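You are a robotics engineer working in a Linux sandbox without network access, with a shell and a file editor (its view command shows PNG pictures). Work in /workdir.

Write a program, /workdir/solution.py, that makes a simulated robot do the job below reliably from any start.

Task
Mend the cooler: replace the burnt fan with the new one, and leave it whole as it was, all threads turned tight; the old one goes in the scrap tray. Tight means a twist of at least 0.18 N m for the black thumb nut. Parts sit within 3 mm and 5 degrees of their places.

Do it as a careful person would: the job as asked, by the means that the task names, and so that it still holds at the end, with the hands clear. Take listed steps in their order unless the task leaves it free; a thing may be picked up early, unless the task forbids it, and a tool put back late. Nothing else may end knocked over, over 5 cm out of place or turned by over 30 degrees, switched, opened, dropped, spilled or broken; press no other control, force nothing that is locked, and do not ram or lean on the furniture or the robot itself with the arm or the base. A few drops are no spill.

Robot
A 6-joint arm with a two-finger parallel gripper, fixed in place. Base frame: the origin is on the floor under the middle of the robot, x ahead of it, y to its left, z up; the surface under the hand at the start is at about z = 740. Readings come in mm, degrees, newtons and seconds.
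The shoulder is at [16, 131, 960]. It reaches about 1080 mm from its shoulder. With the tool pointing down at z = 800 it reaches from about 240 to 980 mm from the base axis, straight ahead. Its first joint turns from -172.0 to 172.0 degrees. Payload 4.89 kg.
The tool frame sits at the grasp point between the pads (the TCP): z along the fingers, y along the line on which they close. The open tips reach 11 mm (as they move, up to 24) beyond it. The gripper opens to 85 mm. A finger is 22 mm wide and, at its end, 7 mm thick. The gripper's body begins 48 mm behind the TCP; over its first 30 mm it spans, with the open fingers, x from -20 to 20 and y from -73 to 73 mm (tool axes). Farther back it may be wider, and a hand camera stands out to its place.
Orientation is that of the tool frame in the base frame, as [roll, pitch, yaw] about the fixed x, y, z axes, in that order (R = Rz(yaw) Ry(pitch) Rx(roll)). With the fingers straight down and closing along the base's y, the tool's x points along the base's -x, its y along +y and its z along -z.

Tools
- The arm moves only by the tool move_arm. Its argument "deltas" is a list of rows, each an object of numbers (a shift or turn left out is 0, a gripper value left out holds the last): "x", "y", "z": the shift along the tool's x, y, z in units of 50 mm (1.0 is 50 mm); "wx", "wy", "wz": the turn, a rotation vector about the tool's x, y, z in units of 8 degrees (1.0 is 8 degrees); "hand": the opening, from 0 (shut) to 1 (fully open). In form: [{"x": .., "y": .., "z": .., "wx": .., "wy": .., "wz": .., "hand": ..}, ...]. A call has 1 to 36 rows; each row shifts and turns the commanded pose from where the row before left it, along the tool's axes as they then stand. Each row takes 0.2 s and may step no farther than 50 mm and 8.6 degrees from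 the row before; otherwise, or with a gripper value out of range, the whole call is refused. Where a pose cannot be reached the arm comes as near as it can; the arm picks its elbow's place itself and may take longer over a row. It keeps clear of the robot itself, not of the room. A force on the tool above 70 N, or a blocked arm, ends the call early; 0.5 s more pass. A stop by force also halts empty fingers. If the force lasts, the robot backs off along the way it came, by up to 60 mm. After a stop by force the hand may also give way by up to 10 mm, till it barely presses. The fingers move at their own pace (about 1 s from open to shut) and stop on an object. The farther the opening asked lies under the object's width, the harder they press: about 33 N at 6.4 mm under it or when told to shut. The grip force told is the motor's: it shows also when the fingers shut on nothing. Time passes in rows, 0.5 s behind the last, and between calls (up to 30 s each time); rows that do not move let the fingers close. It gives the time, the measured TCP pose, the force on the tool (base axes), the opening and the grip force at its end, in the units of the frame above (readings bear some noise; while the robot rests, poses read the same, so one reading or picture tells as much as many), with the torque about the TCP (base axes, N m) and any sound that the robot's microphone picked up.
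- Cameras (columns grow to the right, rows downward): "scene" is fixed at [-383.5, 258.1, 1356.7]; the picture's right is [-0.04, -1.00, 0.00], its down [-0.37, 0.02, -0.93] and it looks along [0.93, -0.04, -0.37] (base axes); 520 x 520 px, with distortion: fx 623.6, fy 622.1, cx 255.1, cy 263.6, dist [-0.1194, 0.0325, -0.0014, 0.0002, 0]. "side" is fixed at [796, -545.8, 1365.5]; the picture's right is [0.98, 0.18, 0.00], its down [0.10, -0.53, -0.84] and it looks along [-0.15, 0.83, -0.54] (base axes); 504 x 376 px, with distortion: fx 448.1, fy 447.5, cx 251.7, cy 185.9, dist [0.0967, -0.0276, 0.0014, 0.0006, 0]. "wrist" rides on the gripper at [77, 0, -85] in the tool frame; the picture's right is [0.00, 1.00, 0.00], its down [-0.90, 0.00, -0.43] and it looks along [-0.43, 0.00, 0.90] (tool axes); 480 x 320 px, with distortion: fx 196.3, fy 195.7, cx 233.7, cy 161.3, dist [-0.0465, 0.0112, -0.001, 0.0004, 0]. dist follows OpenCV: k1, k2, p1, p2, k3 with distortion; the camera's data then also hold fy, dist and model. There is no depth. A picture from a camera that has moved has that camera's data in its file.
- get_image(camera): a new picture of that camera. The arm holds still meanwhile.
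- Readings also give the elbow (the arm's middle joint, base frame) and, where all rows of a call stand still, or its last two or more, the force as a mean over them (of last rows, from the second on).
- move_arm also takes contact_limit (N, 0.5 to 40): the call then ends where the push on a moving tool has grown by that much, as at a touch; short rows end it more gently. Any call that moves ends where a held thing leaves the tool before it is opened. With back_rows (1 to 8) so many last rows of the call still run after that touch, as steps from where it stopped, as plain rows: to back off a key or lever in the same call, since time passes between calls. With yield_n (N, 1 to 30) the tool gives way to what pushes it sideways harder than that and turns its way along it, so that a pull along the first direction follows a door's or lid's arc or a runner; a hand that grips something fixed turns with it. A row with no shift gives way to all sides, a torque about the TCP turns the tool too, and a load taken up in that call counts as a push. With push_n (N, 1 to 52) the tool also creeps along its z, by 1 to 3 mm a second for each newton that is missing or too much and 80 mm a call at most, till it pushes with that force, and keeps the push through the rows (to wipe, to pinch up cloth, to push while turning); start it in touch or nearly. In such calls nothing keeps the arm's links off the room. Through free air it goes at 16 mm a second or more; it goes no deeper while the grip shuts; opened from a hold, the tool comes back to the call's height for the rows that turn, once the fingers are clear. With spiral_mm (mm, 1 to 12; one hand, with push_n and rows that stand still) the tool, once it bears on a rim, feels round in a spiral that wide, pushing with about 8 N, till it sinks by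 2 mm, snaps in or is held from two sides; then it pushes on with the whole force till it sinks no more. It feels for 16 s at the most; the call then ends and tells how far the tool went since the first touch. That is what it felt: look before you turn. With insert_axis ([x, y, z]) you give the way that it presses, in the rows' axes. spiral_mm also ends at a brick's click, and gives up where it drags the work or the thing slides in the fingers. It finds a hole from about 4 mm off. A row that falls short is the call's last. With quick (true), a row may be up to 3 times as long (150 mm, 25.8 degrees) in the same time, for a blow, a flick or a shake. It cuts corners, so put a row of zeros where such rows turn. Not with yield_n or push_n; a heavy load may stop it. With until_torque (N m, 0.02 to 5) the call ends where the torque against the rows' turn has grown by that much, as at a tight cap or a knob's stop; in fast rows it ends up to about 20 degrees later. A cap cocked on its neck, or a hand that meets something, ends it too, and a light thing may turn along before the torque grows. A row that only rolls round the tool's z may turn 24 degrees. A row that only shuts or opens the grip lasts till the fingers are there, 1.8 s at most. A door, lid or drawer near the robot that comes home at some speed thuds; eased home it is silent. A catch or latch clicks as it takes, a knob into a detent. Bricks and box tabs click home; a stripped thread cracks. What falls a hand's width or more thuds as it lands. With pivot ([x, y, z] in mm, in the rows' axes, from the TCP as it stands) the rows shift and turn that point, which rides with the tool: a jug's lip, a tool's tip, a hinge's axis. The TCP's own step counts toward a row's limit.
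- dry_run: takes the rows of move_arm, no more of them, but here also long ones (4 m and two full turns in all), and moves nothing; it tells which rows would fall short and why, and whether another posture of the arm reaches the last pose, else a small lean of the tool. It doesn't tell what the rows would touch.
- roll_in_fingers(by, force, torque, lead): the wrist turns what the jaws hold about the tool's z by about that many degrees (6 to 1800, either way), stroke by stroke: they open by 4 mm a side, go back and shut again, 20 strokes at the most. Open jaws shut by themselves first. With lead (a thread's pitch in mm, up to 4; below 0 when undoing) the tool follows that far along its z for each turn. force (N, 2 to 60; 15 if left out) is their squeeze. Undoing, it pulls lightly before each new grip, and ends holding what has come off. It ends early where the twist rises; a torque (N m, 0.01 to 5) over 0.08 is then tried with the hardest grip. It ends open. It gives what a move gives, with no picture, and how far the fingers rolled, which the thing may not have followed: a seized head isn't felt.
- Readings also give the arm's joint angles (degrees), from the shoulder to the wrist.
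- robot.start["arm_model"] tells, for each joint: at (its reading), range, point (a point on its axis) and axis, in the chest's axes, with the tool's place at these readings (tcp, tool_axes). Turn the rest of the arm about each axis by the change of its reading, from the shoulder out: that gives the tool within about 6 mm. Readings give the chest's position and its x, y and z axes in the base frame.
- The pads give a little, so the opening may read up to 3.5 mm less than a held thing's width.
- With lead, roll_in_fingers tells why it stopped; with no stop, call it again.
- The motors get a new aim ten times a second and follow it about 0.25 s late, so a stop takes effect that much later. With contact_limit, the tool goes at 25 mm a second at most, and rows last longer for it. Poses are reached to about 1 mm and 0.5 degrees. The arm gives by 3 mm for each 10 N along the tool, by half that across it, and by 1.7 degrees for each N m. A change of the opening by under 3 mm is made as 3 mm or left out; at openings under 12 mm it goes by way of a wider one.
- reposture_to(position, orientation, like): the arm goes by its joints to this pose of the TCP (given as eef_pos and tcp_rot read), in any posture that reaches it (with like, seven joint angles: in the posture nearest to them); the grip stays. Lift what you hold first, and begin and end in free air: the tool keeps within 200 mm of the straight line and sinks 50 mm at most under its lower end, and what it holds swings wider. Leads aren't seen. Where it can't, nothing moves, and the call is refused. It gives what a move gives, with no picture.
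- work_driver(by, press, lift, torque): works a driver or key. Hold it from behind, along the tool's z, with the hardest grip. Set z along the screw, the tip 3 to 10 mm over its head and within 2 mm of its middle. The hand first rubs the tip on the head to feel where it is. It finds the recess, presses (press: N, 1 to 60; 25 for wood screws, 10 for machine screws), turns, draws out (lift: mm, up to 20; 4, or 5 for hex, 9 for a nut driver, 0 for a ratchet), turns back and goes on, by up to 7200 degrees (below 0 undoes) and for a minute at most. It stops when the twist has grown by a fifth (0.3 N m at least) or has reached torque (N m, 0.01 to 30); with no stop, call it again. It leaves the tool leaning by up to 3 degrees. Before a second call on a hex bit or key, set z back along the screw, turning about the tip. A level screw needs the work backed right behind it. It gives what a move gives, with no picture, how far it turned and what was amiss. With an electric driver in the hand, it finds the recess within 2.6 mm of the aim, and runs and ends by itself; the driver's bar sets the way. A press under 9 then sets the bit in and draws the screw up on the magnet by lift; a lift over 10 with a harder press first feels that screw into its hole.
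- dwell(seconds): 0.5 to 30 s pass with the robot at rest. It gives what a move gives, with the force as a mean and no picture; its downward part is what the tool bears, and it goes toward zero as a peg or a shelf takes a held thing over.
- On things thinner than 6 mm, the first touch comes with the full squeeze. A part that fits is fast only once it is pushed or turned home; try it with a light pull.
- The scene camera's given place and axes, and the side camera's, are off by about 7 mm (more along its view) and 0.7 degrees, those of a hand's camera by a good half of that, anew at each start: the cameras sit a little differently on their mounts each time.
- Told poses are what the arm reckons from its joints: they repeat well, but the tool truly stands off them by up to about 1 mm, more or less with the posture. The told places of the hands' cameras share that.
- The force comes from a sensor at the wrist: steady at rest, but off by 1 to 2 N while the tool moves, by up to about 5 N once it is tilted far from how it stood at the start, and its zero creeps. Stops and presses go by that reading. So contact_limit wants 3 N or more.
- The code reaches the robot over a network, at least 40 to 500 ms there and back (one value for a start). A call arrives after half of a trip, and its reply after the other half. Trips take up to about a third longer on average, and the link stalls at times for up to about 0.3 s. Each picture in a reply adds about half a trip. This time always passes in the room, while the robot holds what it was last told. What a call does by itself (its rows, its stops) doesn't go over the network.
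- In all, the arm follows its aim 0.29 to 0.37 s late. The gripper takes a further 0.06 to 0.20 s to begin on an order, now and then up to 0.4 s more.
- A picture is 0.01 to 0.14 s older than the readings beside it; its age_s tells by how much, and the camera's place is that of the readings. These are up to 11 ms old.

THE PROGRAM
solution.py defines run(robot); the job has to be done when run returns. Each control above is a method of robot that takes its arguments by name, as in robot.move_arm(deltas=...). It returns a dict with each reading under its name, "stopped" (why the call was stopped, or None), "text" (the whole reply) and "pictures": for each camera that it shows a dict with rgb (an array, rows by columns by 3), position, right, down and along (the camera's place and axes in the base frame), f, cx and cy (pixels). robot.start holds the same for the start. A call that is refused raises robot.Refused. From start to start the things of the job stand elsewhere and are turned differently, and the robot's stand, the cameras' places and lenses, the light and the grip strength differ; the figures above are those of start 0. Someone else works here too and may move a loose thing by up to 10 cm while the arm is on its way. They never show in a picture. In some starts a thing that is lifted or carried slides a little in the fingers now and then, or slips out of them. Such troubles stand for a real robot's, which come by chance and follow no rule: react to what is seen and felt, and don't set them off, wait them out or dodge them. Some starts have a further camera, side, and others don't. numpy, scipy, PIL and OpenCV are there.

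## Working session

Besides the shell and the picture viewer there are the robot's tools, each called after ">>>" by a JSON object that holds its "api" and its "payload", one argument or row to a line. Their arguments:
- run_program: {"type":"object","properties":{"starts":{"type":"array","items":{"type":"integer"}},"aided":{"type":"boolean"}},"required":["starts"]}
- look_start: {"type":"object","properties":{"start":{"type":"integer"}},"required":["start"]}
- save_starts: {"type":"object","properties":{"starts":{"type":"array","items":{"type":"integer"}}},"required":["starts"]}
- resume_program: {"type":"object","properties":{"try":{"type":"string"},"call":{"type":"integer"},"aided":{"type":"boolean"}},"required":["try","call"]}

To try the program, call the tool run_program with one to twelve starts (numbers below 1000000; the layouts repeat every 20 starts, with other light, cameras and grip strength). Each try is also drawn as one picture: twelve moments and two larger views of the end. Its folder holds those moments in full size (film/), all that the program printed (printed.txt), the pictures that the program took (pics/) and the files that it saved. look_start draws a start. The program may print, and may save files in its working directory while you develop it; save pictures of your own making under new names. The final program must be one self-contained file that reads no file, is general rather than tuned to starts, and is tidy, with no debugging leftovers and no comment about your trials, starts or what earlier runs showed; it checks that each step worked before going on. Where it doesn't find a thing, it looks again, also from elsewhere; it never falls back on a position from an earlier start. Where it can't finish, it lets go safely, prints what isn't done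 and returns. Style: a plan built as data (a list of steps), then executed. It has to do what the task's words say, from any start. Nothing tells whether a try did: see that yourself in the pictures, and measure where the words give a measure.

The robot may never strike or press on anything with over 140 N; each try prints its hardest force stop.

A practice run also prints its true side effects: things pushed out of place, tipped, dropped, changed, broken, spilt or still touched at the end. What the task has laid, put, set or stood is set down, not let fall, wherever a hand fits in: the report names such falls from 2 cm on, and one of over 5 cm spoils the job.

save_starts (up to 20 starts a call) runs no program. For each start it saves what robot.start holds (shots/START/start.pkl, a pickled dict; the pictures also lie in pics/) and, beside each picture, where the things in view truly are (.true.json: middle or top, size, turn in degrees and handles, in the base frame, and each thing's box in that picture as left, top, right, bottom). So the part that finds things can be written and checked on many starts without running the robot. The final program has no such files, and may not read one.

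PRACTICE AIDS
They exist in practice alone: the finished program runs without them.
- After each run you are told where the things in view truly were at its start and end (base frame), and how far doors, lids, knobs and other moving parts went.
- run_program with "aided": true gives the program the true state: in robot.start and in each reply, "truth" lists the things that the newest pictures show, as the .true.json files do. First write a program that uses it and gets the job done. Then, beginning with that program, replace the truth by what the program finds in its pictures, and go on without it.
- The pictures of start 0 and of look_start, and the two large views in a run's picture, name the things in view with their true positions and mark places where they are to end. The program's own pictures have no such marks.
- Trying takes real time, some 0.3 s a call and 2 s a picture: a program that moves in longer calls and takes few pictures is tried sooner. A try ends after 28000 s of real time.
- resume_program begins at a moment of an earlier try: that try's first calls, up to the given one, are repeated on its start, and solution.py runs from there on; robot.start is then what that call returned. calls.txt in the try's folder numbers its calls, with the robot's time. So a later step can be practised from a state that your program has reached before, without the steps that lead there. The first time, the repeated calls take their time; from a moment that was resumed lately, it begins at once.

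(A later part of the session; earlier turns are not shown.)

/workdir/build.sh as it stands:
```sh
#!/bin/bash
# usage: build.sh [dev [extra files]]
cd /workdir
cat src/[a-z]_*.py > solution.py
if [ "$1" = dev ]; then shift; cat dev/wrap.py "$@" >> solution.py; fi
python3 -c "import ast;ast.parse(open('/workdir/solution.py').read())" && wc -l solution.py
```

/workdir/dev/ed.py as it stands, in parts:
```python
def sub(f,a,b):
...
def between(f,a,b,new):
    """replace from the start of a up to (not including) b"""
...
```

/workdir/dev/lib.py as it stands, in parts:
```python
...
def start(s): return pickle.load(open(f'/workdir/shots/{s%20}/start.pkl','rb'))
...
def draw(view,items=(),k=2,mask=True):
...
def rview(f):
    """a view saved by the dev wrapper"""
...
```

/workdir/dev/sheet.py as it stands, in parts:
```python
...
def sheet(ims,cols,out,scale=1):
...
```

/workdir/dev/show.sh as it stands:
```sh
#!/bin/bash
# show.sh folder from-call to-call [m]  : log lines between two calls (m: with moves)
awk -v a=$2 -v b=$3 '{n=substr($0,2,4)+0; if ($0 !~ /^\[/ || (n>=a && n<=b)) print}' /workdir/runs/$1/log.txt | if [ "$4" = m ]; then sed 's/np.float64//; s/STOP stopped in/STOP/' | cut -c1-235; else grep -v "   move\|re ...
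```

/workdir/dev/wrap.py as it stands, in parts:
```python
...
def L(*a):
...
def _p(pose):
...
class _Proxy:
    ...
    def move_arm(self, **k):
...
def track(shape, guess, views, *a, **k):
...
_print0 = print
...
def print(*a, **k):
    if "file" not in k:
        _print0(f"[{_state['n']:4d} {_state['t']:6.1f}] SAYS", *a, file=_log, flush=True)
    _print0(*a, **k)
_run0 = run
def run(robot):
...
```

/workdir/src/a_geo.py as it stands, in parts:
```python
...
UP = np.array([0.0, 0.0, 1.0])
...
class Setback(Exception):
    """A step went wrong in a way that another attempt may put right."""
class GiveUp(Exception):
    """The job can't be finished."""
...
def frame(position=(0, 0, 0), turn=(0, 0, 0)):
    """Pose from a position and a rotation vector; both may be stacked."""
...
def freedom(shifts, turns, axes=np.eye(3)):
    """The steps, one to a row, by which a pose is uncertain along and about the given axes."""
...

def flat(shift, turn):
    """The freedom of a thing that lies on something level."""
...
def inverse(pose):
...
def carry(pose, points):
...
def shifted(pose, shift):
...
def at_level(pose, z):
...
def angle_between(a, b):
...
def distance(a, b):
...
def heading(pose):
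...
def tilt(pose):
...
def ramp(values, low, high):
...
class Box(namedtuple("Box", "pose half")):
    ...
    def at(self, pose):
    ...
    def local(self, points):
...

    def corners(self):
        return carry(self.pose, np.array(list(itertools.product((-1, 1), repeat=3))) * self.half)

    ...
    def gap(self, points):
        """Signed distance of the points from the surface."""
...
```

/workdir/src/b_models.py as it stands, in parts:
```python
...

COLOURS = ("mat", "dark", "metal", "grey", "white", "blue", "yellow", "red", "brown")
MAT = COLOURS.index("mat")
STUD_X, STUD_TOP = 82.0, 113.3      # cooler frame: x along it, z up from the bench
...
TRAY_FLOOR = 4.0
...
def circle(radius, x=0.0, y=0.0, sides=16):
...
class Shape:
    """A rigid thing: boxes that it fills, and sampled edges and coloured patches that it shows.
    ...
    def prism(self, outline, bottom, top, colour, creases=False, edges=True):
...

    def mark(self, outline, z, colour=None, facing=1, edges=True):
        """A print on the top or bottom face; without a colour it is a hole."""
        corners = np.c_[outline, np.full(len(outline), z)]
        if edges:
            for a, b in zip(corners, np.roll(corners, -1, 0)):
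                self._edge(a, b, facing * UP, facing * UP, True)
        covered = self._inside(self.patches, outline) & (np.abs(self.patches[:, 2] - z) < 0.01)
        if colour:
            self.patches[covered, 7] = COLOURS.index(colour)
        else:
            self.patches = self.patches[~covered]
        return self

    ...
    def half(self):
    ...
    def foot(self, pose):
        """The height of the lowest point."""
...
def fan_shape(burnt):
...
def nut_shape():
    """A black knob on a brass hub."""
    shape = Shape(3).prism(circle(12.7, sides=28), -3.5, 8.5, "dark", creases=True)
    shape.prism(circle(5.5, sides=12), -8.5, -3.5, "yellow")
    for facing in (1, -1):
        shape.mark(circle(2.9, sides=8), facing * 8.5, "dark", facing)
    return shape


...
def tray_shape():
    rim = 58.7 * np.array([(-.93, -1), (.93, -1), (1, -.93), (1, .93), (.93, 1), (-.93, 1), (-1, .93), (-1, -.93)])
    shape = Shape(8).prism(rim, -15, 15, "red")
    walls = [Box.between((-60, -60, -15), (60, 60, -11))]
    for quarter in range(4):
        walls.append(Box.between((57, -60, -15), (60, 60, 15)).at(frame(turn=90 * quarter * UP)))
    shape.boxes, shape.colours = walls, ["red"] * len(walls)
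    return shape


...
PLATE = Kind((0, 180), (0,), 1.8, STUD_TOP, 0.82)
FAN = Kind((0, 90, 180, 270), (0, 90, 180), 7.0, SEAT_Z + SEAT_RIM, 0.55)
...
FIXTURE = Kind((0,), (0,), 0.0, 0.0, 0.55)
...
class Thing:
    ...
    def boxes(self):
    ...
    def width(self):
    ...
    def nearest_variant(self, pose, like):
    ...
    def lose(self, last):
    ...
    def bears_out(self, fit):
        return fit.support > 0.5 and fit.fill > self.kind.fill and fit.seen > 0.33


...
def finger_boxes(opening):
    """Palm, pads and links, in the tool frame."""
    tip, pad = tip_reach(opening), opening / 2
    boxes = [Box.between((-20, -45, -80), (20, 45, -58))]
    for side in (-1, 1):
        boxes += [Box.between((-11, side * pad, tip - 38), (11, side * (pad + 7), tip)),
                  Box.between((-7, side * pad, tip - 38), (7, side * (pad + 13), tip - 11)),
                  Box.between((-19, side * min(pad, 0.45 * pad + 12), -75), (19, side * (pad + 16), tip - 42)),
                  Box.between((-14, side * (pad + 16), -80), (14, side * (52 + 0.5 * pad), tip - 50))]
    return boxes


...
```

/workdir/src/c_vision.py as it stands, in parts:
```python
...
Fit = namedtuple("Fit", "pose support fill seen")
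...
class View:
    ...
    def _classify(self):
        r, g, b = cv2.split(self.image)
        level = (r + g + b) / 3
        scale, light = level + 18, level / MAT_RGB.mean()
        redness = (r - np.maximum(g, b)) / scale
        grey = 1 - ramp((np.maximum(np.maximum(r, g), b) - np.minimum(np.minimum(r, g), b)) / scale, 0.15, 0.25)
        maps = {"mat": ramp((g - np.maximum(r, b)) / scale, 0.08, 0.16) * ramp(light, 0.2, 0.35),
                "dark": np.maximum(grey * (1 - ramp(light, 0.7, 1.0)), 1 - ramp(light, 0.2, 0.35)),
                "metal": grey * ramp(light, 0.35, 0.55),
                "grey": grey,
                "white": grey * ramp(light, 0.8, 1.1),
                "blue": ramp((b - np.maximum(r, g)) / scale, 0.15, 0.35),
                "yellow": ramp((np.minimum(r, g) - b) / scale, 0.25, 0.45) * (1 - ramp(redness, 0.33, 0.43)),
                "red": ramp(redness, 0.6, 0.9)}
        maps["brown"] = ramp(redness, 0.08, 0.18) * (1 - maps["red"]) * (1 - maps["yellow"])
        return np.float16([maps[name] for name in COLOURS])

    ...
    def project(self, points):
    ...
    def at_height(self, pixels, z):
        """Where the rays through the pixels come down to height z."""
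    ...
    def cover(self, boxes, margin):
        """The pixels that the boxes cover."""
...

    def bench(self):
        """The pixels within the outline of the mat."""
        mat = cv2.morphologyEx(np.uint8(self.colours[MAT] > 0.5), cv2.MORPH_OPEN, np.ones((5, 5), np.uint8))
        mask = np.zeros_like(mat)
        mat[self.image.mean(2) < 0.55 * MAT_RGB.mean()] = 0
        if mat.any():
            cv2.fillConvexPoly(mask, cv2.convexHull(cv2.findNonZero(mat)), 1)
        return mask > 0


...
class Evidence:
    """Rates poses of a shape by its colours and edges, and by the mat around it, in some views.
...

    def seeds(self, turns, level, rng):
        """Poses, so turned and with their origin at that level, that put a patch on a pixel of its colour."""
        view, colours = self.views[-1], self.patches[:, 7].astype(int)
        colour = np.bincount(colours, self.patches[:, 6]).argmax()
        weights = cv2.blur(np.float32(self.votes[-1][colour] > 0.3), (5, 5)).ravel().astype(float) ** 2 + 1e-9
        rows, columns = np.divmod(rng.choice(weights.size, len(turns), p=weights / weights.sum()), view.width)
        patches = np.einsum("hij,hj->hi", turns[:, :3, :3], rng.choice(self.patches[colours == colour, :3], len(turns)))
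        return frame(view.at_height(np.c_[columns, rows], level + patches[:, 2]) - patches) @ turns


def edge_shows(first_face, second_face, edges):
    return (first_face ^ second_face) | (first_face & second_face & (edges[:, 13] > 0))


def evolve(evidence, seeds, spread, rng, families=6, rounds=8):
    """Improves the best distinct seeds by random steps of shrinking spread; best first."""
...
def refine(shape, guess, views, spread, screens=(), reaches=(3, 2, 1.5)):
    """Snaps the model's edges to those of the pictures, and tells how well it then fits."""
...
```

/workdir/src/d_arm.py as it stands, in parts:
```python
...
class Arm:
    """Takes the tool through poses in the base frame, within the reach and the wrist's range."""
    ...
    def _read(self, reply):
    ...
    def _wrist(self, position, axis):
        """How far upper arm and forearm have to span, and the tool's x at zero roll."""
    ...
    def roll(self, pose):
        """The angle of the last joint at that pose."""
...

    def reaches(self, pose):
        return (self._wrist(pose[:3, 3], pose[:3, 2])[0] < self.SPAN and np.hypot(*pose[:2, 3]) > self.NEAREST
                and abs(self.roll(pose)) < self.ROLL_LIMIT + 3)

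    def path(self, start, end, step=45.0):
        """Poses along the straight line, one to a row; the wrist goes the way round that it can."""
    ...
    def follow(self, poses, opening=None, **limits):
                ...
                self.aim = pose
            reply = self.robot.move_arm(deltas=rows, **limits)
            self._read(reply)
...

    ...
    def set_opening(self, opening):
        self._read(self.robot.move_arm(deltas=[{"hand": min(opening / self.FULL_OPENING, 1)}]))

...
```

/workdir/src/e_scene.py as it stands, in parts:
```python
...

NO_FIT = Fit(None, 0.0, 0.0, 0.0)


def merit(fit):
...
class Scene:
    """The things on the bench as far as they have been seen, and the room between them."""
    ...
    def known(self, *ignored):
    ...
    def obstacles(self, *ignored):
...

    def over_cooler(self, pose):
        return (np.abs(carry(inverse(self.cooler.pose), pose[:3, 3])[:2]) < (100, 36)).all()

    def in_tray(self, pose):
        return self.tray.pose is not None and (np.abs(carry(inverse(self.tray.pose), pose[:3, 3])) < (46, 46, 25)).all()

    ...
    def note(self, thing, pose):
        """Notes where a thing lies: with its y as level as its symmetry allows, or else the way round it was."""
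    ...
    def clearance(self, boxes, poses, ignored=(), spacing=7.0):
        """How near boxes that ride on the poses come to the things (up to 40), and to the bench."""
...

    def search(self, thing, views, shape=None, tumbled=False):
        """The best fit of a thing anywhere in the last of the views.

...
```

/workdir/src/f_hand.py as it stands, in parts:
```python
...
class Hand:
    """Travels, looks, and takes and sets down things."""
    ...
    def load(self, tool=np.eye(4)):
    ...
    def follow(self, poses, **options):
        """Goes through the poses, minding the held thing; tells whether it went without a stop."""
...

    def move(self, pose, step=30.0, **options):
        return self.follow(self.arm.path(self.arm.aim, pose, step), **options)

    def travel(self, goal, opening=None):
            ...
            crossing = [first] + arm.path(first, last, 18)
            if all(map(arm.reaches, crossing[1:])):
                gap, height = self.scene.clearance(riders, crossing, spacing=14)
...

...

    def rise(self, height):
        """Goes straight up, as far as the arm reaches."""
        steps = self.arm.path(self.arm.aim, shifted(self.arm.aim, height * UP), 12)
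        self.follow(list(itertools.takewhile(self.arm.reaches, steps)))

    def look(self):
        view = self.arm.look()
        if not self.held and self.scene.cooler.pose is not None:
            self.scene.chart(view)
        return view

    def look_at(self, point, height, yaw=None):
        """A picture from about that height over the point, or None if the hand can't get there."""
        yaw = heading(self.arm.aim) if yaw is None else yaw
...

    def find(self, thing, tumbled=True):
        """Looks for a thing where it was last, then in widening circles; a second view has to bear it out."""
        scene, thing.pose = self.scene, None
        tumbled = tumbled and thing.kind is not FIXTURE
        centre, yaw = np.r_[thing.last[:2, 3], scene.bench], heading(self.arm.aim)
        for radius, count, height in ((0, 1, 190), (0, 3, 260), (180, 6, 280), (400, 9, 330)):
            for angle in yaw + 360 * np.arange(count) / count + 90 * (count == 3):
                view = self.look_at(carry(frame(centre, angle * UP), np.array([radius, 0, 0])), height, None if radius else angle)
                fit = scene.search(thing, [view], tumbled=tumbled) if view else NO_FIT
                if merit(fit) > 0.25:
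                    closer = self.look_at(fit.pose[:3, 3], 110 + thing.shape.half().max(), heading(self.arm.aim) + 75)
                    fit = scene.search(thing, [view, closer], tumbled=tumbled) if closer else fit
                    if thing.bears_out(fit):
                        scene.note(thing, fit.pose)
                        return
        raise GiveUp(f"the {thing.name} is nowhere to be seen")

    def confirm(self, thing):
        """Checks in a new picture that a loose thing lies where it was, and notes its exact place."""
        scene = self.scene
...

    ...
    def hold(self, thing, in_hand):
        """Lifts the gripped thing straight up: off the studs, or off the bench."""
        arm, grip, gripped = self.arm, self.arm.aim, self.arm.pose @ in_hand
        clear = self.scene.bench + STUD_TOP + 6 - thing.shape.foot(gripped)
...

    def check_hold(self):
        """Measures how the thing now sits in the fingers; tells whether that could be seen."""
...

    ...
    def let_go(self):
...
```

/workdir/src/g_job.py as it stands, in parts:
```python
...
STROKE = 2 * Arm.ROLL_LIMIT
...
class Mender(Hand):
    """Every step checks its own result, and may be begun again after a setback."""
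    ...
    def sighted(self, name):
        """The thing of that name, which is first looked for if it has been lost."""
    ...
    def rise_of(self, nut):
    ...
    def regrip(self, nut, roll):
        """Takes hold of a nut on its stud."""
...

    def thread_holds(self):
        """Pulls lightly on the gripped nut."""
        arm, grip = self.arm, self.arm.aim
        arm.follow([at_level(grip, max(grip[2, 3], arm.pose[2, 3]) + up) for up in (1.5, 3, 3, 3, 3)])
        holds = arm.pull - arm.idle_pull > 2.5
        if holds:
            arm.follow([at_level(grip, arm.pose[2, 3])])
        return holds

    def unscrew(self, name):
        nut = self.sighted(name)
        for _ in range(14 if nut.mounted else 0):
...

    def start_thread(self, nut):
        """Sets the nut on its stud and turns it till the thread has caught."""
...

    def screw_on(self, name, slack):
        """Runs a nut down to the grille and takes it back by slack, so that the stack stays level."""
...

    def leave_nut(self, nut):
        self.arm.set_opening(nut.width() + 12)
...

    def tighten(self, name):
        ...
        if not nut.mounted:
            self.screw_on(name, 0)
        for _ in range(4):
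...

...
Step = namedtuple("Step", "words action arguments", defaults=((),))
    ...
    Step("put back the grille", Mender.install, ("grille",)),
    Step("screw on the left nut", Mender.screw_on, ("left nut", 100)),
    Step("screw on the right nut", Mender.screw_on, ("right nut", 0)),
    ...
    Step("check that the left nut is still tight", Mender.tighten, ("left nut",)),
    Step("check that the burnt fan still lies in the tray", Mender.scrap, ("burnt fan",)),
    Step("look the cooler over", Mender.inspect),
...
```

```bash
cd /workdir; grep -m2 "torque grew" runs/014_start31/log.txt | cut -c150-600; python3 - <<'E'
exec(open('/workdir/dev/ed.py').read())
# models
sub('b','"yellow", "red", "brown")','"yellow", "red", "brown", "brass")')
sub('b','shape.prism(circle(5.5, sides=12), -8.5, -3.5, "yellow")','shape.prism(circle(7, sides=16), -8.5, -3.5, "brass", creases=True)')
between('b','    rim = 58.7','    shape.boxes, shape.colours = walls','''    rim = 58.7 * np.array([(-.93, -1), (.93, -1), (1, -.93), (1, .93), (.93, 1), (-.93, 1), (-1, .93), (-1, -.93)])
    shape = Shape(8).prism(rim, -15, 15, "red")
    walls = [Box.between((-58, -58, -15), (58, 58, TRAY_FLOOR - 15))]
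    for quarter in range(4):
        walls.append(Box.between((56, -54, -15), (58.7, 54, 15)).at(frame(turn=90 * quarter * UP)))
''')
sub('b','boxes = [Box.between((-20, -45, -80), (20, 45, -58))]','boxes = [Box.between((-22, -45, -80), (22, 45, -55))]')
sub('c','''        return np.float16([maps[name] for name in COLOURS])''','''        maps["brass"] = np.clip(1 - maps["mat"] - maps["dark"] - maps["blue"] - maps["red"], 0, 1)
        return np.float16([maps[name] for name in COLOURS])''')
sub('c','''    def bench(self):''','''    def stands_out(self, box, screens):
        """The share of the pixels round the box that show the mat or one of the screens."""
        ring = self.cover([box], 6) & ~self.cover([box], 1) & self.clear
        return float(np.maximum(self.colours[MAT], self.cover(screens, 4))[ring].sum(dtype=float) / max(ring.sum(), 1))

    def bench(self):''')
between('c','    def seeds(self','def edge_shows','''    def seeds(self, turns, levels, allowed, rng):
        """Poses, so turned and with their origins at those levels, that put a patch on a pixel of its colour."""
        view, colours = self.views[-1], self.patches[:, 7].astype(int)
        colour = np.bincount(colours, self.patches[:, 6]).argmax()
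        pixels = np.stack(np.meshgrid(np.arange(view.width), np.arange(view.height)), -1).reshape(-1, 2)
        weights = cv2.blur(np.float32(self.votes[-1][colour] > -0.3), (5, 5)).ravel().astype(float) ** 2
        weights *= 0.05 + (self.votes[-1][colour].ravel() > 0.3)
        weights = weights * allowed(view.at_height(pixels, levels.mean())) + 1e-9
        pixels = rng.choice(pixels, len(turns), p=weights / weights.sum())
        patches = np.einsum("hij,hj->hi", turns[:, :3, :3], rng.choice(self.patches[colours == colour, :3], len(turns)))
        return frame(view.at_height(pixels, levels + patches[:, 2]) - patches) @ turns


''')
between('e','    def search(self',None,'''    def within_reach(self, points):
        """Whether the points lie on the part of the bench where work is done."""
        return self.cooler.pose is None or WORKSPACE.at(self.cooler.pose).gap(points) < 100

    def rests(self, thing, shape, tumbled):
        """The ways a thing can lie: turned so, with its foot between two heights, and leaning by so much."""
        floors = [(self.bench, self.bench, 0)]
        if tumbled:
            top = max(part.pose[2, 3] + part.shape.half()[2] for part in self.mounted() if part.kind in (PLATE, FAN))
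            floors += [(self.bench, self.bench + 25, 14), (top, self.bench + STUD_TOP if thing.kind is PLATE else top, 10)]
        for rest, (low, high, lean) in itertools.product(thing.kind.rests if tumbled else (0,), floors):
            turn = frame(turn=(0, rest, 0))
            yield turn, low - shape.foot(turn), high - shape.foot(turn), lean

    def search(self, thing, views, shape=None, tumbled=False, around=None, scope=np.inf):
        """The best fit of a thing in the last of the views, within scope of the pose around.

        A thing that may have tumbled is sought on all its sides, leaning, on the cooler and in its own place.
        """
        def allowed(points):
            near = around is None or np.linalg.norm(points[..., :2] - around[:2, 3], axis=-1) < scope
            return near & (thing.kind is FIXTURE or self.within_reach(points))

        shape, screens, rng = shape or thing.shape, self.obstacles(thing), self.rng
        evidence, size = Evidence(shape, views, self.known(thing), bench_only=True), float(shape.half().max())
        shift, turn, guesses = 4 + size / 10, min(14, 4 + 300 / size), []
        for rest, low, high, lean in self.rests(thing, shape, tumbled):
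            turns = frame(turn=rng.normal(size=(3000, 3)) * (lean, lean, 0)) @ frame(turn=rng.uniform(0, 360, (3000, 1)) * UP)
            seeds = evidence.seeds(turns @ rest, rng.uniform(low, high, 3000), allowed, rng)
            spread = freedom((shift, shift, 0.5 * lean + views[-1].mount.slack / 2), (lean, lean, turn))
            guesses += [(pose, spread / 2, 0.08 * (lean > 0)) for pose in evolve(evidence, seeds, spread, rng)[:3]]
        if tumbled:
            guesses.append((shifted(self.home(thing), 3 * UP), freedom((1, 1, 3), (1, 1, 1)), 0))
        rated = [(0.0, -1, NO_FIT)]
        for guess, spread, doubt in guesses:
            fit = track(shape, guess, views, spread, rng, screens)
            if thing.kind is FIXTURE:
                rated.append((merit(fit), len(rated), fit))
            elif allowed(fit.pose[:3, 3]) and abs(min(self.clearance(shape.boxes, [fit.pose], [thing]))) < 6:
                alone = min(view.stands_out(Box(fit.pose, shape.half()), screens) for view in views)
                fit = fit._replace(fill=fit.fill * ramp(alone, 0.5, 0.85))
                rated.append((merit(fit) - doubt, len(rated), fit))
        return max(rated)[-1]


''')
sub('e','NO_FIT = Fit(None, 0.0, 0.0, 0.0)\n','NO_FIT = Fit(None, 0.0, 0.0, 0.0)\nWORKSPACE = Box.between((-450, -380, -500), (450, 120, 500))     # in the cooler\'s frame, clear of the walls\n')
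between('f','    def find(self','    def confirm','''    def find(self, thing, tumbled=True):
        """Looks for a thing where it was last, then in widening circles; a second view has to bear it out."""
        scene, last, yaw = self.scene, thing.last, heading(self.arm.aim)
        tumbled, workspace = tumbled and thing.kind is not FIXTURE, WORKSPACE.at(scene.cooler.pose)
        for radius, count, height, scope in ((0, 1, 190, 200), (0, 3, 240, 280), (150, 6, 260, 450), (350, 8, 320, np.inf)):
            for angle in yaw + 360 * np.arange(count) / count + 90 * (count == 3):
                point = carry(frame(last[:3, 3], angle * UP), np.array([radius, 0, 0]))
                point = workspace.nearest(np.r_[point[:2], max(scene.bench, point[2] - 60) if radius == 0 else scene.bench])
                view = self.look_at(point, height, None if radius else angle)
                fit = scene.search(thing, [view], None, tumbled, last, scope) if view else NO_FIT
                if merit(fit) > 0.25:
                    closer = self.look_at(fit.pose[:3, 3], 110 + thing.shape.half().max(), heading(self.arm.aim) + 75)
                    fit = scene.search(thing, [view, closer], None, tumbled, fit.pose, 110) if closer else fit
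                    if thing.bears_out(fit):
                        scene.note(thing, fit.pose)
                        return
        raise GiveUp(f"the {thing.name} is nowhere to be seen")

''')
sub('a','''    def corners(self):''','''    def nearest(self, point):
        return carry(self.pose, np.clip(self.local(point), -self.half, self.half))

    def corners(self):''')
# arm
sub('d','''    def reaches(self, pose):
        return (self._wrist(pose[:3, 3], pose[:3, 2])[0] < self.SPAN and np.hypot(*pose[:2, 3]) > self.NEAREST
                and abs(self.roll(pose)) < self.ROLL_LIMIT + 3)
''','''    def spans(self, pose):
        return self._wrist(pose[:3, 3], pose[:3, 2])[0] < self.SPAN and np.hypot(*pose[:2, 3]) > self.NEAREST

    def reaches(self, pose):
        return self.spans(pose) and abs(self.roll(pose)) < self.ROLL_LIMIT + 1
''')
between('d','            reply = self.robot.move_arm(deltas=rows','    def move(self','''            if not self._send(rows, **limits):
                return False
        return True

    def _send(self, rows, **limits):
        reply = self.robot.move_arm(deltas=rows, **limits)
        self._read(reply)
        if reply["stopped"] or distance(self.aim, self.pose) > 6 or angle_between(self.aim, self.pose) > 2:
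            self.aim = self.pose
        return not reply["stopped"]

''')
sub('d','self._read(self.robot.move_arm(deltas=[{"hand": min(opening / self.FULL_OPENING, 1)}]))','self._send([{"hand": min(opening / self.FULL_OPENING, 1)}])')
sub('f','all(map(arm.reaches, crossing[1:]))','all(map(arm.spans, crossing[1:]))')
between('f','    def rise(self','    def look(self','''    def rise(self, height):
        """Goes straight up, as far as the arm reaches; a held thing that is caught is let go of."""
        arm = self.arm
        steps = itertools.takewhile(arm.spans, arm.path(arm.aim, shifted(arm.aim, height * UP), 5))
        if not self.follow(list(steps), contact_limit=18) and self.held:
            arm.rest()
            if arm.pull > 12:
                self.move(shifted(arm.pose, -0.3 * arm.pull * UP))
                thing = self.let_go()
                thing.lose(thing.pose)
                raise Setback(f"the {thing.name} is caught")

''')
between('f','        arm, grip, gripped =','    def check_hold','''        gripped = self.arm.pose @ in_hand
        over_studs = self.scene.bench + STUD_TOP + 6 - thing.shape.foot(gripped)
        thing.home = thing.nearest_variant(thing.home, thing.home @ inverse(thing.pose) @ gripped)
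        self.held, self.in_hand = thing, in_hand
        thing.lose(gripped)
        self.rise(max(over_studs, 12) if self.scene.over_cooler(gripped) else 20)

''')
between('g','    def thread_holds','    def unscrew','''    def thread_holds(self):
        """Pulls lightly on the gripped nut."""
        arm, grip = self.arm, self.arm.aim
        height = arm.pose[2, 3]
        arm.follow([at_level(grip, max(grip[2, 3], height) + up) for up in (1.5, 3, 4.5, 4.5, 4.5, 4.5)])
        holds = arm.pose[2, 3] - height < 2 or arm.pull - arm.idle_pull > 4
        if holds:
            arm.follow([at_level(grip, height)])
        return holds

''')
between('g','    def screw_on','    def leave_nut','''    def screw_on(self, name, slack=0.0):
        """Runs a nut down until it is snug, or less than slack above its seat."""
        nut = self.sighted(name)
        if not nut.mounted:
            self.start_thread(nut)
        for _ in range(12):
            self.regrip(nut, -Arm.ROLL_LIMIT)
            snug = not self.turn(nut, STROKE, until_torque=0.15) and self.rise_of(nut) < 2.5
            if snug:
                nut.pose = self.scene.home(nut)
            if snug or self.rise_of(nut) < slack:
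                self.leave_nut(nut)
                return
        self.unscrew(name)
        raise Setback(f"the {name} doesn't come down on the grille")

''')
sub('g','self.screw_on(name, 0)','self.screw_on(name)')
between('g','    Step("screw on the left nut"','    Step("check that the burnt','''    Step("screw on the left nut, loosely", Mender.screw_on, ("left nut", 1.2)),
    Step("screw on the right nut", Mender.screw_on, ("right nut",)),
    Step("screw down the left nut", Mender.screw_on, ("left nut",)),
    Step("tighten the right nut", Mender.tighten, ("right nut",)),
    Step("tighten the left nut", Mender.tighten, ("left nut",)),
    Step("check that the right nut is still tight", Mender.tighten, ("right nut",)),
''')
E
cat > dev/ts.py <<'E'
# offline search test: ts.py run thing views...
exec(open('/workdir/dev/lib.py').read())
import re
def scene_at(d,view):
    call=next(int(l[1:5]) for l in open(d+'/log.txt') if f'look v{view:03d}' in l)
    st=pickle.load(open([f for f in sorted(glob.glob(d+'/state_*.pkl')) if int(f[-8:-4])<=call][-1],'rb'))
    sc=Scene(); sc.bench,sc.mat=st['bench'],st['mat']
    if 'burnt fan' in st['things']:
        b=sc.things.pop('fan 2'); b.name,b.shape='burnt fan',fan_shape(True); sc.things['burnt fan']=b
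    for n,(pose,last,mounted,home) in st['things'].items():
        t=sc.things[n]; t.pose,t.last,t.mounted,t.home=pose,(last if last is None or last.shape==(4,4) else frame(last)),mounted,home
    return sc
if __name__=='__main__':
  d='/workdir/runs/'+sys.argv[1]; ims=[]
  for vs in sys.argv[3:]:
    vs=list(map(int,vs.split(','))); sc=scene_at(d,vs[0]); th=sc.things[sys.argv[2]]; last=th.pose; th.lose(last)
    views=[rview(f'{d}/v{i:03d}.pkl') for i in vs]; t0=time.time()
    fit=sc.search(th,views,None,True,last,float(os.environ.get('SCOPE',450)))
    s=f'{vs} {time.time()-t0:.0f}s sup {fit.support:.2f} fill {fit.fill:.2f} seen {fit.seen:.2f}'
    if fit.pose is not None:
        t=min((t for t in views[-1].truth if 'centre' in t),key=lambda t:np.linalg.norm(fit.pose[:3,3]-t['centre']))
        s+=f" tilt {tilt(fit.pose):.0f} | {t['name']} tilt {t['tilt']} err {np.round(fit.pose[:3,3]-t['centre'],1)}"
    print(s); ims.append(draw(views[-1],[(th.shape,fit.pose)] if fit.pose is not None else []))
  sheet(ims,3,'/workdir/v/a.png',0.55)
E
python3 dev/ts.py 014_start28 "left nut" 8 9 10 12 13 14 16 17 16,17 & python3 dev/ts.py 013_start19 "right nut" 10 11 13 14 13,14 > /tmp/o2; wait; cat /tmp/o2; python3 dev/ts.py 014_start38 "right nut" 63 63,64 > /tmp/o2 & python3 dev/ts.py 014_start38 "right nut" 69 71 72 71,72 75 76 79 81 84; wait; cat /tmp/o2
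```

```text
.0 j-88.9 STOP stopped in row 5: the torque grew by the amount asked; the commanded pose is now the measured one 
[8] 10s sup 1.00 fill 0.85 seen 1.00 tilt 177 | black thumb nut tilt 180 err [ 0.3 -1.6  2.6]
[9] 10s sup 0.00 fill 0.00 seen 0.00 tilt 0 | fan grille tilt 0 err [ 0.3 81.5 15.7]
[10] 10s sup 0.92 fill 0.92 seen 1.00 tilt 180 | black thumb nut tilt 180 err [ 0.1 -1.3  0.7]
[12] 10s sup 0.91 fill 0.77 seen 1.00 tilt 180 | black thumb nut tilt 180 err [ 0.1 -1.3  0.6]
[13] 10s sup 1.00 fill 0.94 seen 1.00 tilt 180 | black thumb nut tilt 180 err [-0.  -1.2  0.9]
[14] 9s sup 0.74 fill 0.78 seen 0.78 tilt 180 | black thumb nut tilt 180 err [-0.1 -3.   0.7]
[16] 9s sup 0.97 fill 0.84 seen 1.00 tilt 180 | black thumb nut tilt 180 err [ 0.8 -1.6  0.6]
[17] 8s sup 0.92 fill 0.98 seen 1.00 tilt 180 | black thumb nut tilt 180 err [ 0.4 -0.8  0.7]
[16, 17] 16s sup 0.93 fill 0.89 seen 1.00 tilt 180 | black thumb nut tilt 180 err [ 0.5 -1.3  1. ]
[10] 9s sup 0.17 fill 0.36 seen 1.00 tilt 0 | black thumb nut tilt 90 err [-281.5  103.8   -3. ]
[11] 9s sup 0.63 fill 0.43 seen 1.00 tilt 90 | black thumb nut tilt 90 err [-285.9  135.3    1.3]
[13] 7s sup 0.78 fill 0.85 seen 1.00 tilt 90 | black thumb nut tilt 90 err [0.4 0.4 1.2]
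[14] 7s sup 0.58 fill 1.00 seen 1.00 tilt 104 | black thumb nut tilt 90 err [ 3.5 -0.4  0.7]
[13, 14] 16s sup 0.72 fill 0.70 seen 1.00 tilt 91 | black thumb nut tilt 90 err [0.6 0.2 1.7]
[69] 10s sup 0.78 fill 0.99 seen 1.00 tilt 1 | black thumb nut tilt 0 err [ 0.   0.  -0.6]
[71] 9s sup 0.78 fill 0.94 seen 1.00 tilt 1 | black thumb nut tilt 0 err [-0.1  1.3  3.9]
[72] 7s sup 0.92 fill 0.92 seen 0.95 tilt 1 | black thumb nut tilt 0 err [ 1.  -1.6  3.4]
[71, 72] 17s sup 0.71 fill 0.97 seen 1.00 tilt 1 | black thumb nut tilt 0 err [ 0.6  0.7 -0.1]
[75] 9s sup 0.78 fill 1.00 seen 0.29 tilt 74 | leaflet tilt 0 err [ 113.5 -167.7  -24.9]
[76] 8s sup 0.95 fill 0.99 seen 0.72 tilt 119 | fan tilt 0 err [ 57.1  28.2 -32.8]
[79] 7s sup 0.62 fill 0.28 seen 0.55 tilt 90 | burnt fan tilt 0 err [-17.8  56.9  -4.6]
[81] 9s sup 0.50 fill 0.50 seen 1.00 tilt 86 | scrap tray tilt 0 err [ 53.8 -41.2  23.4]
[84] 7s sup 0.86 fill 0.56 seen 0.55 tilt 146 | burnt fan tilt 0 err [-45.7  -3.    9.2]
[63] 9s sup 0.95 fill 0.93 seen 1.00 tilt 0 | black thumb nut tilt 0 err [0.1 0.4 0.9]
[63, 64] 18s sup 0.88 fill 0.96 seen 1.00 tilt 0 | black thumb nut tilt 0 err [-0.   0.3  0.7]
```

```bash
cd /workdir; python3 - <<'E'
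exec(open('/workdir/dev/ed.py').read())
between('c','    def stands_out','    def bench(self','''    def surroundings(self, box, screens):
        """The shares of the pixels round the box that show the mat, and the mat or one of the screens."""
        ring = self.cover([box], 6) & ~self.cover([box], 1) & self.clear
        mat = np.float32(self.colours[MAT][ring])
        return np.sum([mat, np.maximum(mat, self.cover(screens, 4)[ring])], 1) / max(len(mat), 1)

''')
between('c','        weights = cv2.blur(np.float32(self.votes[-1][colour] > -0.3)','        pixels = rng.choice(pixels','''        allowed = allowed(view.at_height(pixels, levels.mean())).reshape(view.height, view.width) & view.clear
        _, blobs = cv2.connectedComponents(np.uint8(allowed & (self.votes[-1][colour] > 0.3)))
        muted = allowed & (self.votes[-1][colour] == 0)
        weights = ((blobs > 0) / np.maximum(np.bincount(blobs.ravel()), 120)[blobs] + muted / (muted.sum() + 120) + 1e-12).ravel()
''')
sub('c','''put a patch on a pixel of its colour."""''','''put a patch on a pixel of its colour.

        Every blob of that colour gets the same share of them, however large it is.
        """''')
sub('c','''    def seeds(self, turns, levels, allowed, rng):''','''    def seeds(self, turns, levels, may_lie, rng):''')
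sub('c','allowed = allowed(view','allowed = may_lie(view')
sub('e','''        def allowed(points):
            near = around is None or np.linalg.norm(points[..., :2] - around[:2, 3], axis=-1) < scope
            return near & (thing.kind is FIXTURE or self.within_reach(points))
''','''        def may_lie(points):
            near = np.linalg.norm(points[..., :2] - (0 if around is None else around[:2, 3]), axis=-1) < scope
            borne = (points[..., 2] < self.bench + STUD_TOP / 2) | self.over_cooler(points) if tumbled else True
            return near & borne & (thing.kind is FIXTURE or WORKSPACE.at(self.cooler.pose).gap(points) < 100)
''')
between('e','    def within_reach','    def rests','')
sub('e','rng.uniform(low, high, 3000), allowed, rng)','rng.uniform(low, high, 3000), may_lie, rng)')
between('e','            elif allowed(','        return max(rated)','''            elif may_lie(fit.pose[:3, 3]) and abs(min(self.clearance(shape.boxes, [fit.pose], [thing]))) < 6:
                mat, explained = np.min([view.surroundings(Box(fit.pose, shape.half()), screens) for view in views], 0)
                fit = fit._replace(fill=fit.fill * ramp(explained, 0.5, 0.85))
                rated.append((merit(fit) * (0.65 + 0.35 * mat) - doubt, len(rated), fit))
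''')
between('e','    def over_cooler','    def in_tray','''    def over_cooler(self, points):
        return (np.abs(carry(inverse(self.cooler.pose), points)[..., :2]) < (105, 40)).all(-1)

''')
sub('f','self.scene.over_cooler(gripped)','self.scene.over_cooler(gripped[:3, 3])')
E
python3 dev/ts.py 014_start28 "left nut" 8 9 10 14  16,17 & python3 dev/ts.py 013_start19 "right nut" 10 11 13 14 13,14 > /tmp/o2; wait; cat /tmp/o2; python3 dev/ts.py 014_start38 "right nut" 63 76,79 76,84 > /tmp/o2 & python3 dev/ts.py 014_start38 "right nut" 69 71 72 71,72 76 84; wait; cat /tmp/o2;  dev/show.sh 014_start38 186 235 | grep -v "guess" | cut -c1-200 | grep "SAYS\|FIT\|grasp"
```

```text
[8] 7s sup 1.00 fill 0.87 seen 1.00 tilt 180 | black thumb nut tilt 180 err [ 0.2 -1.5  0.7]
[9] 9s sup 0.00 fill 0.00 seen 0.00 tilt 0 | fan grille tilt 0 err [ 0.3 81.5 15.7]
[10] 10s sup 0.91 fill 0.92 seen 1.00 tilt 180 | black thumb nut tilt 180 err [ 0.2 -1.4  0.7]
[14] 10s sup 0.74 fill 0.78 seen 0.78 tilt 180 | black thumb nut tilt 180 err [-0.2 -3.   0.7]
[16, 17] 19s sup 0.93 fill 0.88 seen 1.00 tilt 180 | black thumb nut tilt 180 err [ 0.5 -1.3  1. ]
[10] 9s sup 0.64 fill 0.82 seen 1.00 tilt 90 | black thumb nut tilt 90 err [1.5 2.2 1.5]
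[11] 6s sup 0.79 fill 0.75 seen 1.00 tilt 105 | fan tilt 0 err [-24.6 -57.1  49.2]
[13] 7s sup 0.78 fill 0.77 seen 1.00 tilt 90 | black thumb nut tilt 90 err [0.4 0.4 1.5]
[14] 8s sup 0.55 fill 1.00 seen 1.00 tilt 101 | black thumb nut tilt 90 err [ 3.5  0.1 -2. ]
[13, 14] 13s sup 0.67 fill 0.65 seen 1.00 tilt 90 | black thumb nut tilt 90 err [0.6 1.  1.6]
[69] 9s sup 0.78 fill 0.99 seen 1.00 tilt 1 | black thumb nut tilt 0 err [ 0.   0.  -0.6]
[71] 10s sup 0.78 fill 0.94 seen 1.00 tilt 1 | black thumb nut tilt 0 err [-0.1  1.3  3.9]
[72] 9s sup 0.93 fill 0.91 seen 1.00 tilt 0 | black thumb nut tilt 0 err [0.1 0.1 0.9]
[71, 72] 19s sup 0.71 fill 0.97 seen 1.00 tilt 1 | black thumb nut tilt 0 err [ 0.6  0.7 -0.1]
[76] 7s sup 0.39 fill 0.96 seen 1.00 tilt 0 | fan tilt 0 err [ 79.7 -15.2 -51.2]
[84] 7s sup 0.74 fill 0.24 seen 0.83 tilt 90 | scrap tray tilt 0 err [75.8 -3.  -1.7]
[63] 10s sup 0.95 fill 0.94 seen 1.00 tilt 0 | black thumb nut tilt 0 err [0.1 0.3 0.9]
[76, 79] 15s sup 0.00 fill 0.00 seen 0.00 tilt 0 | black thumb nut tilt 0 err [ 0.3  0.7 -1.3]
[76, 84] 16s sup 0.00 fill 0.00 seen 0.00 tilt 0 | black thumb nut tilt 0 err [ 0.3  0.7 -1.3]
[ 191  360.3] SAYS lift off the fan frame: the frame slipped from the fingers
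[ 195  364.7]   FIT f020 search:frame v16 sup 0.94 fill 1.00 seen 0.97 (622.1,410.8,818.6 h135.2 t3.3)  | truth blue fan frame [622.0, 411.0, 819.0] yaw -45.0 tilt 0 err [ 0.1 -0.2 -0.4]
[ 198  377.6]   FIT f021 search:frame v17 sup 0.94 fill 1.00 seen 0.97 (622.3,410.9,818.6 h-44.9 t0.9)  | truth blue fan frame [622.0, 411.0, 819.0] yaw -45.0 tilt 0 err [ 0.3 -0.1 -0.4]
[ 198  377.6]  < choose_grasp Grasp(622.2,410.7,835.9 h135.1 t179.1)(0.0,-0.0,17.3 h-0.0 t180.0) cpu 0.0 
[ 201  390.1]   FIT f022 track:confirm v18 sup 0.94 fill 0.98 seen 0.99 (622.7,410.9,818.6 h-44.8 t0.5)  | truth blue fan frame [622.0, 411.0, 819.0] yaw -45.0 tilt 0 err [ 0.7 -0.1 -0.4]
[ 204  394.5]   FIT f023 track:confirm v19 sup 0.95 fill 1.00 seen 0.97 (622.5,410.8,819.1 h-44.9 t0.2)  | truth blue fan frame [622.0, 411.0, 819.0] yaw -45.0 tilt 0 err [ 0.5 -0.2  0.1]
[ 213  407.8]   FIT f024 track:check_hold v20 sup 0.95 fill 1.00 seen 1.00 (530.4,319.0,790.5 h135.1 t0.2)  | truth blue fan frame [530.0, 319.0, 790.0] yaw -45.0 tilt 0 err [0.4 0.  0.5]
[ 215  410.9] SAYS lift off the fan frame: the frame slipped from the fingers
[ 219  415.0]   FIT f025 search:frame v21 sup 1.00 fill 1.00 seen 1.00 (530.3,318.9,745.3 h134.7 t0.0)  | truth blue fan frame [530.0, 319.0, 745.0] yaw -45.0 tilt 0 err [ 0.3 -0.1  0.3]
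[ 222  423.8]   FIT f026 search:frame v22 sup 0.92 fill 0.99 seen 1.00 (530.2,319.0,745.1 h-45.3 t0.0)  | truth blue fan frame [530.0, 319.0, 745.0] yaw -45.0 tilt 0 err [0.2 0.  0.1]
[ 225  434.8]  < choose_grasp Grasp(622.2,410.5,815.6 h135.1 t180.0)(0.0,-0.0,15.4 h-0.0 t180.0) cpu 0.0 
[ 234  454.0]   FIT f027 track:confirm v24 sup 0.74 fill 1.00 seen 0.64 (884.5,178.2,755.2 h135.1 t0.0)  | truth scrap tray [887.0, 173.0, 755.0] yaw -45.0 tilt 0 err [-2.5  5.2  0.2]
```

```bash
cd /workdir; cat > dev/t10.py <<'E'
exec(open('/workdir/dev/lib.py').read())
rng=np.random.default_rng(0)
A=[rview(f'/workdir/runs/013_start19/v{i:03d}.pkl') for i in (10,11,13,14)]
B=[rview(f'/workdir/runs/014_start28/v{i:03d}.pkl') for i in (8,10,12,13,16,17)]
def shape(rh,zk,rk,cre,hole):
    s = Shape(3).prism(circle(rk, sides=28), zk, 8.5, "dark", creases=True)
    s.prism(circle(rh, sides=16), -8.5, zk, "brass", creases=cre)
    for facing in (1, -1): s.mark(circle(hole, sides=8), facing * 8.5, "dark", facing)
    return s
s=nut_shape()
best=max((track(s,frame((659,-367,753),y*UP)@frame(turn=(0,90,0)),A,freedom((1,1,1),(3,3,10)),rng) for y in range(0,360,45)),key=merit)
print(best.support,best.fill,best.pose[:3,3],tilt(best.pose))
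pb=frame((562,-197,749),(180,0,0))
for p in [(7,-3.5,12.7,True,2.9),(6,-3.5,12.7,True,2.9),(6.5,-3.5,12.7,True,2.9),(6.5,-3.5,12.7,False,2.9),(6.5,-2.5,12.7,True,2.9),(6.5,-4.5,12.7,True,2.9),(6.5,-3.5,12.3,True,2.9),(6.5,-3.5,13,True,2.9),(5.5,-3.5,12.7,False,2.9)]:
    s=shape(*p)
    a=[refine(s,best.pose,[v],freedom((1,1,1),(2,2,2))) for v in A]; b=[refine(s,pb,[v],flat(2,0)) for v in B]
    print(p,'lying',np.round([f.support for f in a],2),np.mean([f.fill for f in a]).round(2),'down',np.mean([f.support for f in b]).round(2),np.mean([f.fill for f in b]).round(2))
s=nut_shape()
ims=[]
for v in A:
    f=refine(s,best.pose,[v],freedom((1,1,1),(2,2,2))); im=draw(v,[(s,f.pose)],k=8,mask=False); u,w=v.project(f.pose[None,:3,3])[0]*8
    ims.append(cv2.getRectSubPix(im,(340,340),(float(u),float(w))))
sheet(ims,4,'/workdir/v/a.png',1)
E
python3 dev/t10.py
```

```text
0.582010582010582 0.6990016544777423 [ 659.98784664 -365.83191162  753.25965386] 89.19377118629457
(7, -3.5, 12.7, True, 2.9) lying [0.69 0.42 0.73 0.62] 0.7 down 0.94 0.86
(6, -3.5, 12.7, True, 2.9) lying [0.67 0.44 0.72 0.62] 0.69 down 0.75 0.7
(6.5, -3.5, 12.7, True, 2.9) lying [0.67 0.47 0.75 0.62] 0.69 down 0.93 0.76
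(6.5, -3.5, 12.7, False, 2.9) lying [0.65 0.48 0.75 0.62] 0.69 down 0.93 0.76
(6.5, -2.5, 12.7, True, 2.9) lying [0.64 0.46 0.73 0.63] 0.78 down 0.91 0.77
(6.5, -4.5, 12.7, True, 2.9) lying [0.66 0.43 0.78 0.55] 0.66 down 0.93 0.76
(6.5, -3.5, 12.3, True, 2.9) lying [0.69 0.42 0.73 0.62] 0.7 down 0.86 0.85
(6.5, -3.5, 13, True, 2.9) lying [0.64 0.42 0.71 0.58] 0.68 down 0.92 0.74
(5.5, -3.5, 12.7, False, 2.9) lying [0.61 0.42 0.72 0.62] 0.68 down 0.8 0.68
```

View /workdir/v/a.png

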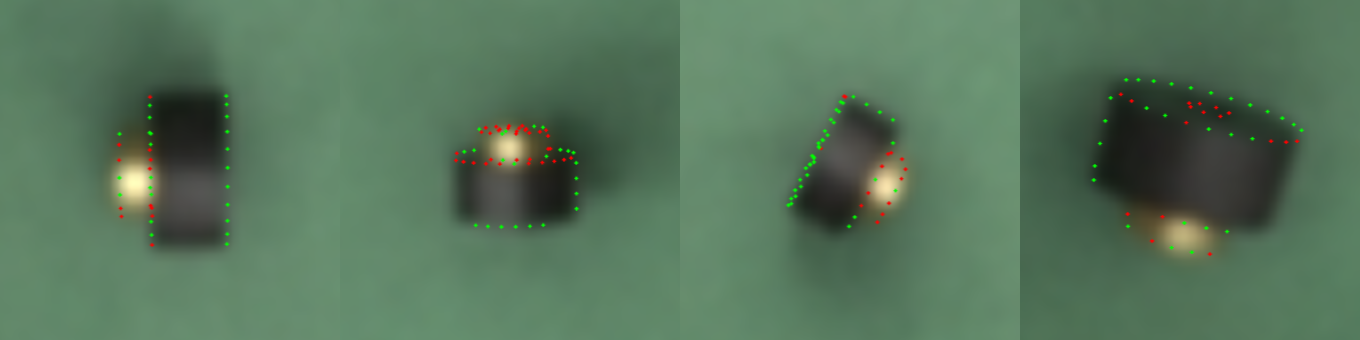

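```bash
cd /workdir; python3 - <<'E'
exec(open('/workdir/dev/ed.py').read())
sub('b','''    def mark(self, outline''','''    def cylinder(self, radius, bottom, top, colour, creases=False):
        self.prism(circle(radius, sides=int(2.2 * radius)), bottom, top, colour, creases)
        bar = Box.between((-0.94 * radius, -0.39 * radius, bottom), (0.94 * radius, 0.39 * radius, top))
        self.boxes[-1:] = [bar.at(frame(turn=yaw * UP)) for yaw in (0, 45, 90, 135)]
        self.colours += 3 * [colour]
        return self

    def mark(self, outline''')
between('b','    shape = Shape(3).prism(circle(12.7','    for facing in (1, -1):\n        shape.mark(circle(2.9','''    shape = Shape(3).cylinder(12.7, -3.5, 8.5, "dark", creases=True).cylinder(7, -8.5, -3.5, "brass")
''')
s=open('dev/t10.py').read()
s=s.replace('''    s = Shape(3).prism(circle(rk, sides=28), zk, 8.5, "dark", creases=True)
    s.prism(circle(rh, sides=16), -8.5, zk, "brass", creases=cre)''','''    s = Shape(3).cylinder(rk, zk, 8.5, "dark", creases=True).cylinder(rh, -8.5, zk, "brass", creases=cre)''')
s=s.replace("for p in [(7,","for p in [(7,-3.5,12.7,False,2.9),(7,-3,12.7,False,2.9),(7,-2.5,12.7,False,2.9),(7,")
open('dev/t10.py','w').write(s)
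E
sed -i 's/int(2.2 \* radius)/4 * round(0.55 * radius)/' src/b_models.py
python3 dev/t10.py
cat > dev/t11.py <<'E'
# re-run confirm / check_hold fits of a thing with the present model:  t11.py pattern runs...
exec(open('/workdir/dev/lib.py').read())
import re
rng=np.random.default_rng(0); res={}
for d in sys.argv[1:]:
    for l in open(d+'/log.txt'):
        m=re.search(r'> confirm (.*)',l)
        if m: last=m.group(1).strip()
        m=re.search(r'FIT (f\d+) track:(\S+) v(\d+) sup (\S+) fill (\S+) seen (\S+) \((\S+),(\S+),(\S+) h(\S+) t(\S+)\).*truth (.*?) \[(.*?)\] yaw (\S+)',l)
        if not m or float(m.group(5))<.5: continue
        kind=m.group(2); pose=frame([float(m.group(i)) for i in(7,8,9)],float(m.group(10))*UP)
        if 'nut' in m.group(12) and kind in('confirm','check_hold'):
            v=rview(f'{d}/v{int(m.group(3)):03d}.pkl'); f=track(nut_shape(),pose,[v],flat(3,0) if kind=='confirm' else freedom((0,.4,4),(0,0,0),v.tool),rng)
            res.setdefault(kind,[]).append((float(m.group(4)),float(m.group(5)),f.support,f.fill,distance(f.pose,pose)))
        elif kind=='confirm' and last=='tray':
            v=rview(f'{d}/v{int(m.group(3)):03d}.pkl'); b=[x for x in v.truth if x['name']=='burnt fan'][0]
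            held=[Box(frame(b['centre'],b['yaw']*UP),np.array([20,20,14.]))]
            f=track(tray_shape(),pose,[v],flat(3,3),rng,held); t=[x for x in v.truth if 'tray' in x['name']][0]
            res.setdefault('tray',[]).append((float(m.group(4)),float(m.group(5)),f.support,f.fill,np.linalg.norm(f.pose[:2,3]-t.get('centre',t.get('top'))[:2])))
for k,v in res.items(): v=np.array(v); print(k,len(v),'mean',v.mean(0).round(2),'min',v.min(0).round(2),'max',v.max(0).round(2))
E
python3 dev/t11.py runs/014_start{22,24,25,27,29,32,33,35}
```

```text
0.6147186147186147 0.812723322781667 [ 660.11573001 -366.08254907  751.52938548] 90.44800406000071
(7, -3.5, 12.7, False, 2.9) lying [0.69 0.45 0.71 0.66] 0.82 down 0.94 0.75
(7, -3, 12.7, False, 2.9) lying [0.68 0.47 0.69 0.62] 0.84 down 0.94 0.75
(7, -2.5, 12.7, False, 2.9) lying [0.68 0.45 0.66 0.65] 0.87 down 0.94 0.76
(7, -3.5, 12.7, True, 2.9) lying [0.65 0.44 0.7  0.66] 0.82 down 0.95 0.75
(6, -3.5, 12.7, True, 2.9) lying [0.69 0.44 0.74 0.65] 0.82 down 0.81 0.67
(6.5, -3.5, 12.7, True, 2.9) lying [0.65 0.44 0.71 0.64] 0.82 down 0.93 0.69
(6.5, -3.5, 12.7, False, 2.9) lying [0.69 0.47 0.71 0.64] 0.82 down 0.93 0.7
(6.5, -2.5, 12.7, True, 2.9) lying [0.68 0.42 0.69 0.63] 0.86 down 0.93 0.71
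(6.5, -4.5, 12.7, True, 2.9) lying [0.64 0.43 0.73 0.6 ] 0.77 down 0.93 0.69
(6.5, -3.5, 12.3, True, 2.9) lying [0.67 0.46 0.76 0.66] 0.83 down 0.89 0.7
(6.5, -3.5, 13, True, 2.9) lying [0.65 0.41 0.69 0.61] 0.8 down 0.93 0.68
(5.5, -3.5, 12.7, False, 2.9) lying [0.7  0.44 0.74 0.65] 0.82 down 0.81 0.66
check_hold 48 mean [0.96 0.97 0.97 0.97 0.13] min [0.67 0.93 0.8  0.93 0.01] max [1.   1.   1.   1.   0.42]
confirm 48 mean [0.94 0.95 0.91 0.93 0.06] min [0.78 0.85 0.72 0.85 0.01] max [1.   0.98 1.   0.97 0.19]
tray 36 mean [0.83 0.9  0.82 0.88 1.7 ] min [0.44 0.8  0.58 0.77 0.33] max [0.97 1.   0.97 0.99 7.56]
```

```bash
cd /workdir; python3 - <<'E'
exec(open('/workdir/dev/ed.py').read())
sub('b','fit.support > 0.5 and fit.fill > self.kind.fill','fit.support > 0.45 and fit.fill > self.kind.fill')
E
cat > dev/inject.py <<'E'


# ---- fault injection (practice only): opens the fingers at random points of the carries
import os as _os, re as _re
_frng = np.random.default_rng(int(_re.findall(r"\d+", _os.getcwd())[-1]) + 77)
_faults = list(np.cumsum(_frng.uniform(100, 2400, 5)))
_gone = [0.0]
_follow0 = Hand.follow
def _follow(self, poses, **o):
    if self.held and _faults and len(poses):
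        along = _gone[0] + np.cumsum([distance(a, b) for a, b in zip([self.arm.aim] + list(poses), poses)])
        if along[-1] > _faults[0]:
            k = int(np.searchsorted(along, _faults[0])) + 1
            if self.arm.follow(poses[:k], **o):
                _gone[0] = _faults.pop(0)
                w = self.held.width()
                L("SAYS INJECT", self.held.name, _p(self.arm.pose @ self.in_hand))
                self.arm.set_opening(w + 6); self.arm.set_opening(w - 10)
                return _follow0(self, list(poses[k:k + 1]) or [self.arm.aim], **o) and _follow0(self, poses[k + 1:], **o)
            return _follow0(self, [], **o) and False
        _gone[0] = along[-1]
    return _follow0(self, poses, **o)
Hand.follow = _follow
E
python3 - <<'E'
exec(open('/workdir/dev/ed.py').read())
# keep run replies short
sub('/workdir/dev/wrap.py','''    _print0(*a, **k)
_run0''','''    if "file" in k: _print0(*a, **k)
    elif a[0].startswith(("Stopped", "The cooler")): _print0(a[0][:110])
_run0''')
E
head -3 runs/014_start22/calls.txt; ./build.sh dev dev/inject.py
```

```text
1 1.5 s move_arm
2 6.3 s move_arm
3 7.4 s dwell
1868 solution.py
```

```bash
cd /workdir; python3 - <<'E'
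exec(open('/workdir/dev/ed.py').read())
between('/workdir/dev/inject.py','import os as _os','_gone = [0.0]','''_faults = []
_run1 = run
def run(robot):
    _faults[:] = np.cumsum(np.random.default_rng(int(robot.start["pictures"]["wrist"]["rgb"].sum())).uniform(100, 2400, 5))
    _run1(robot)
''')
E
./build.sh dev dev/inject.py
```

```text
1870 solution.py
```

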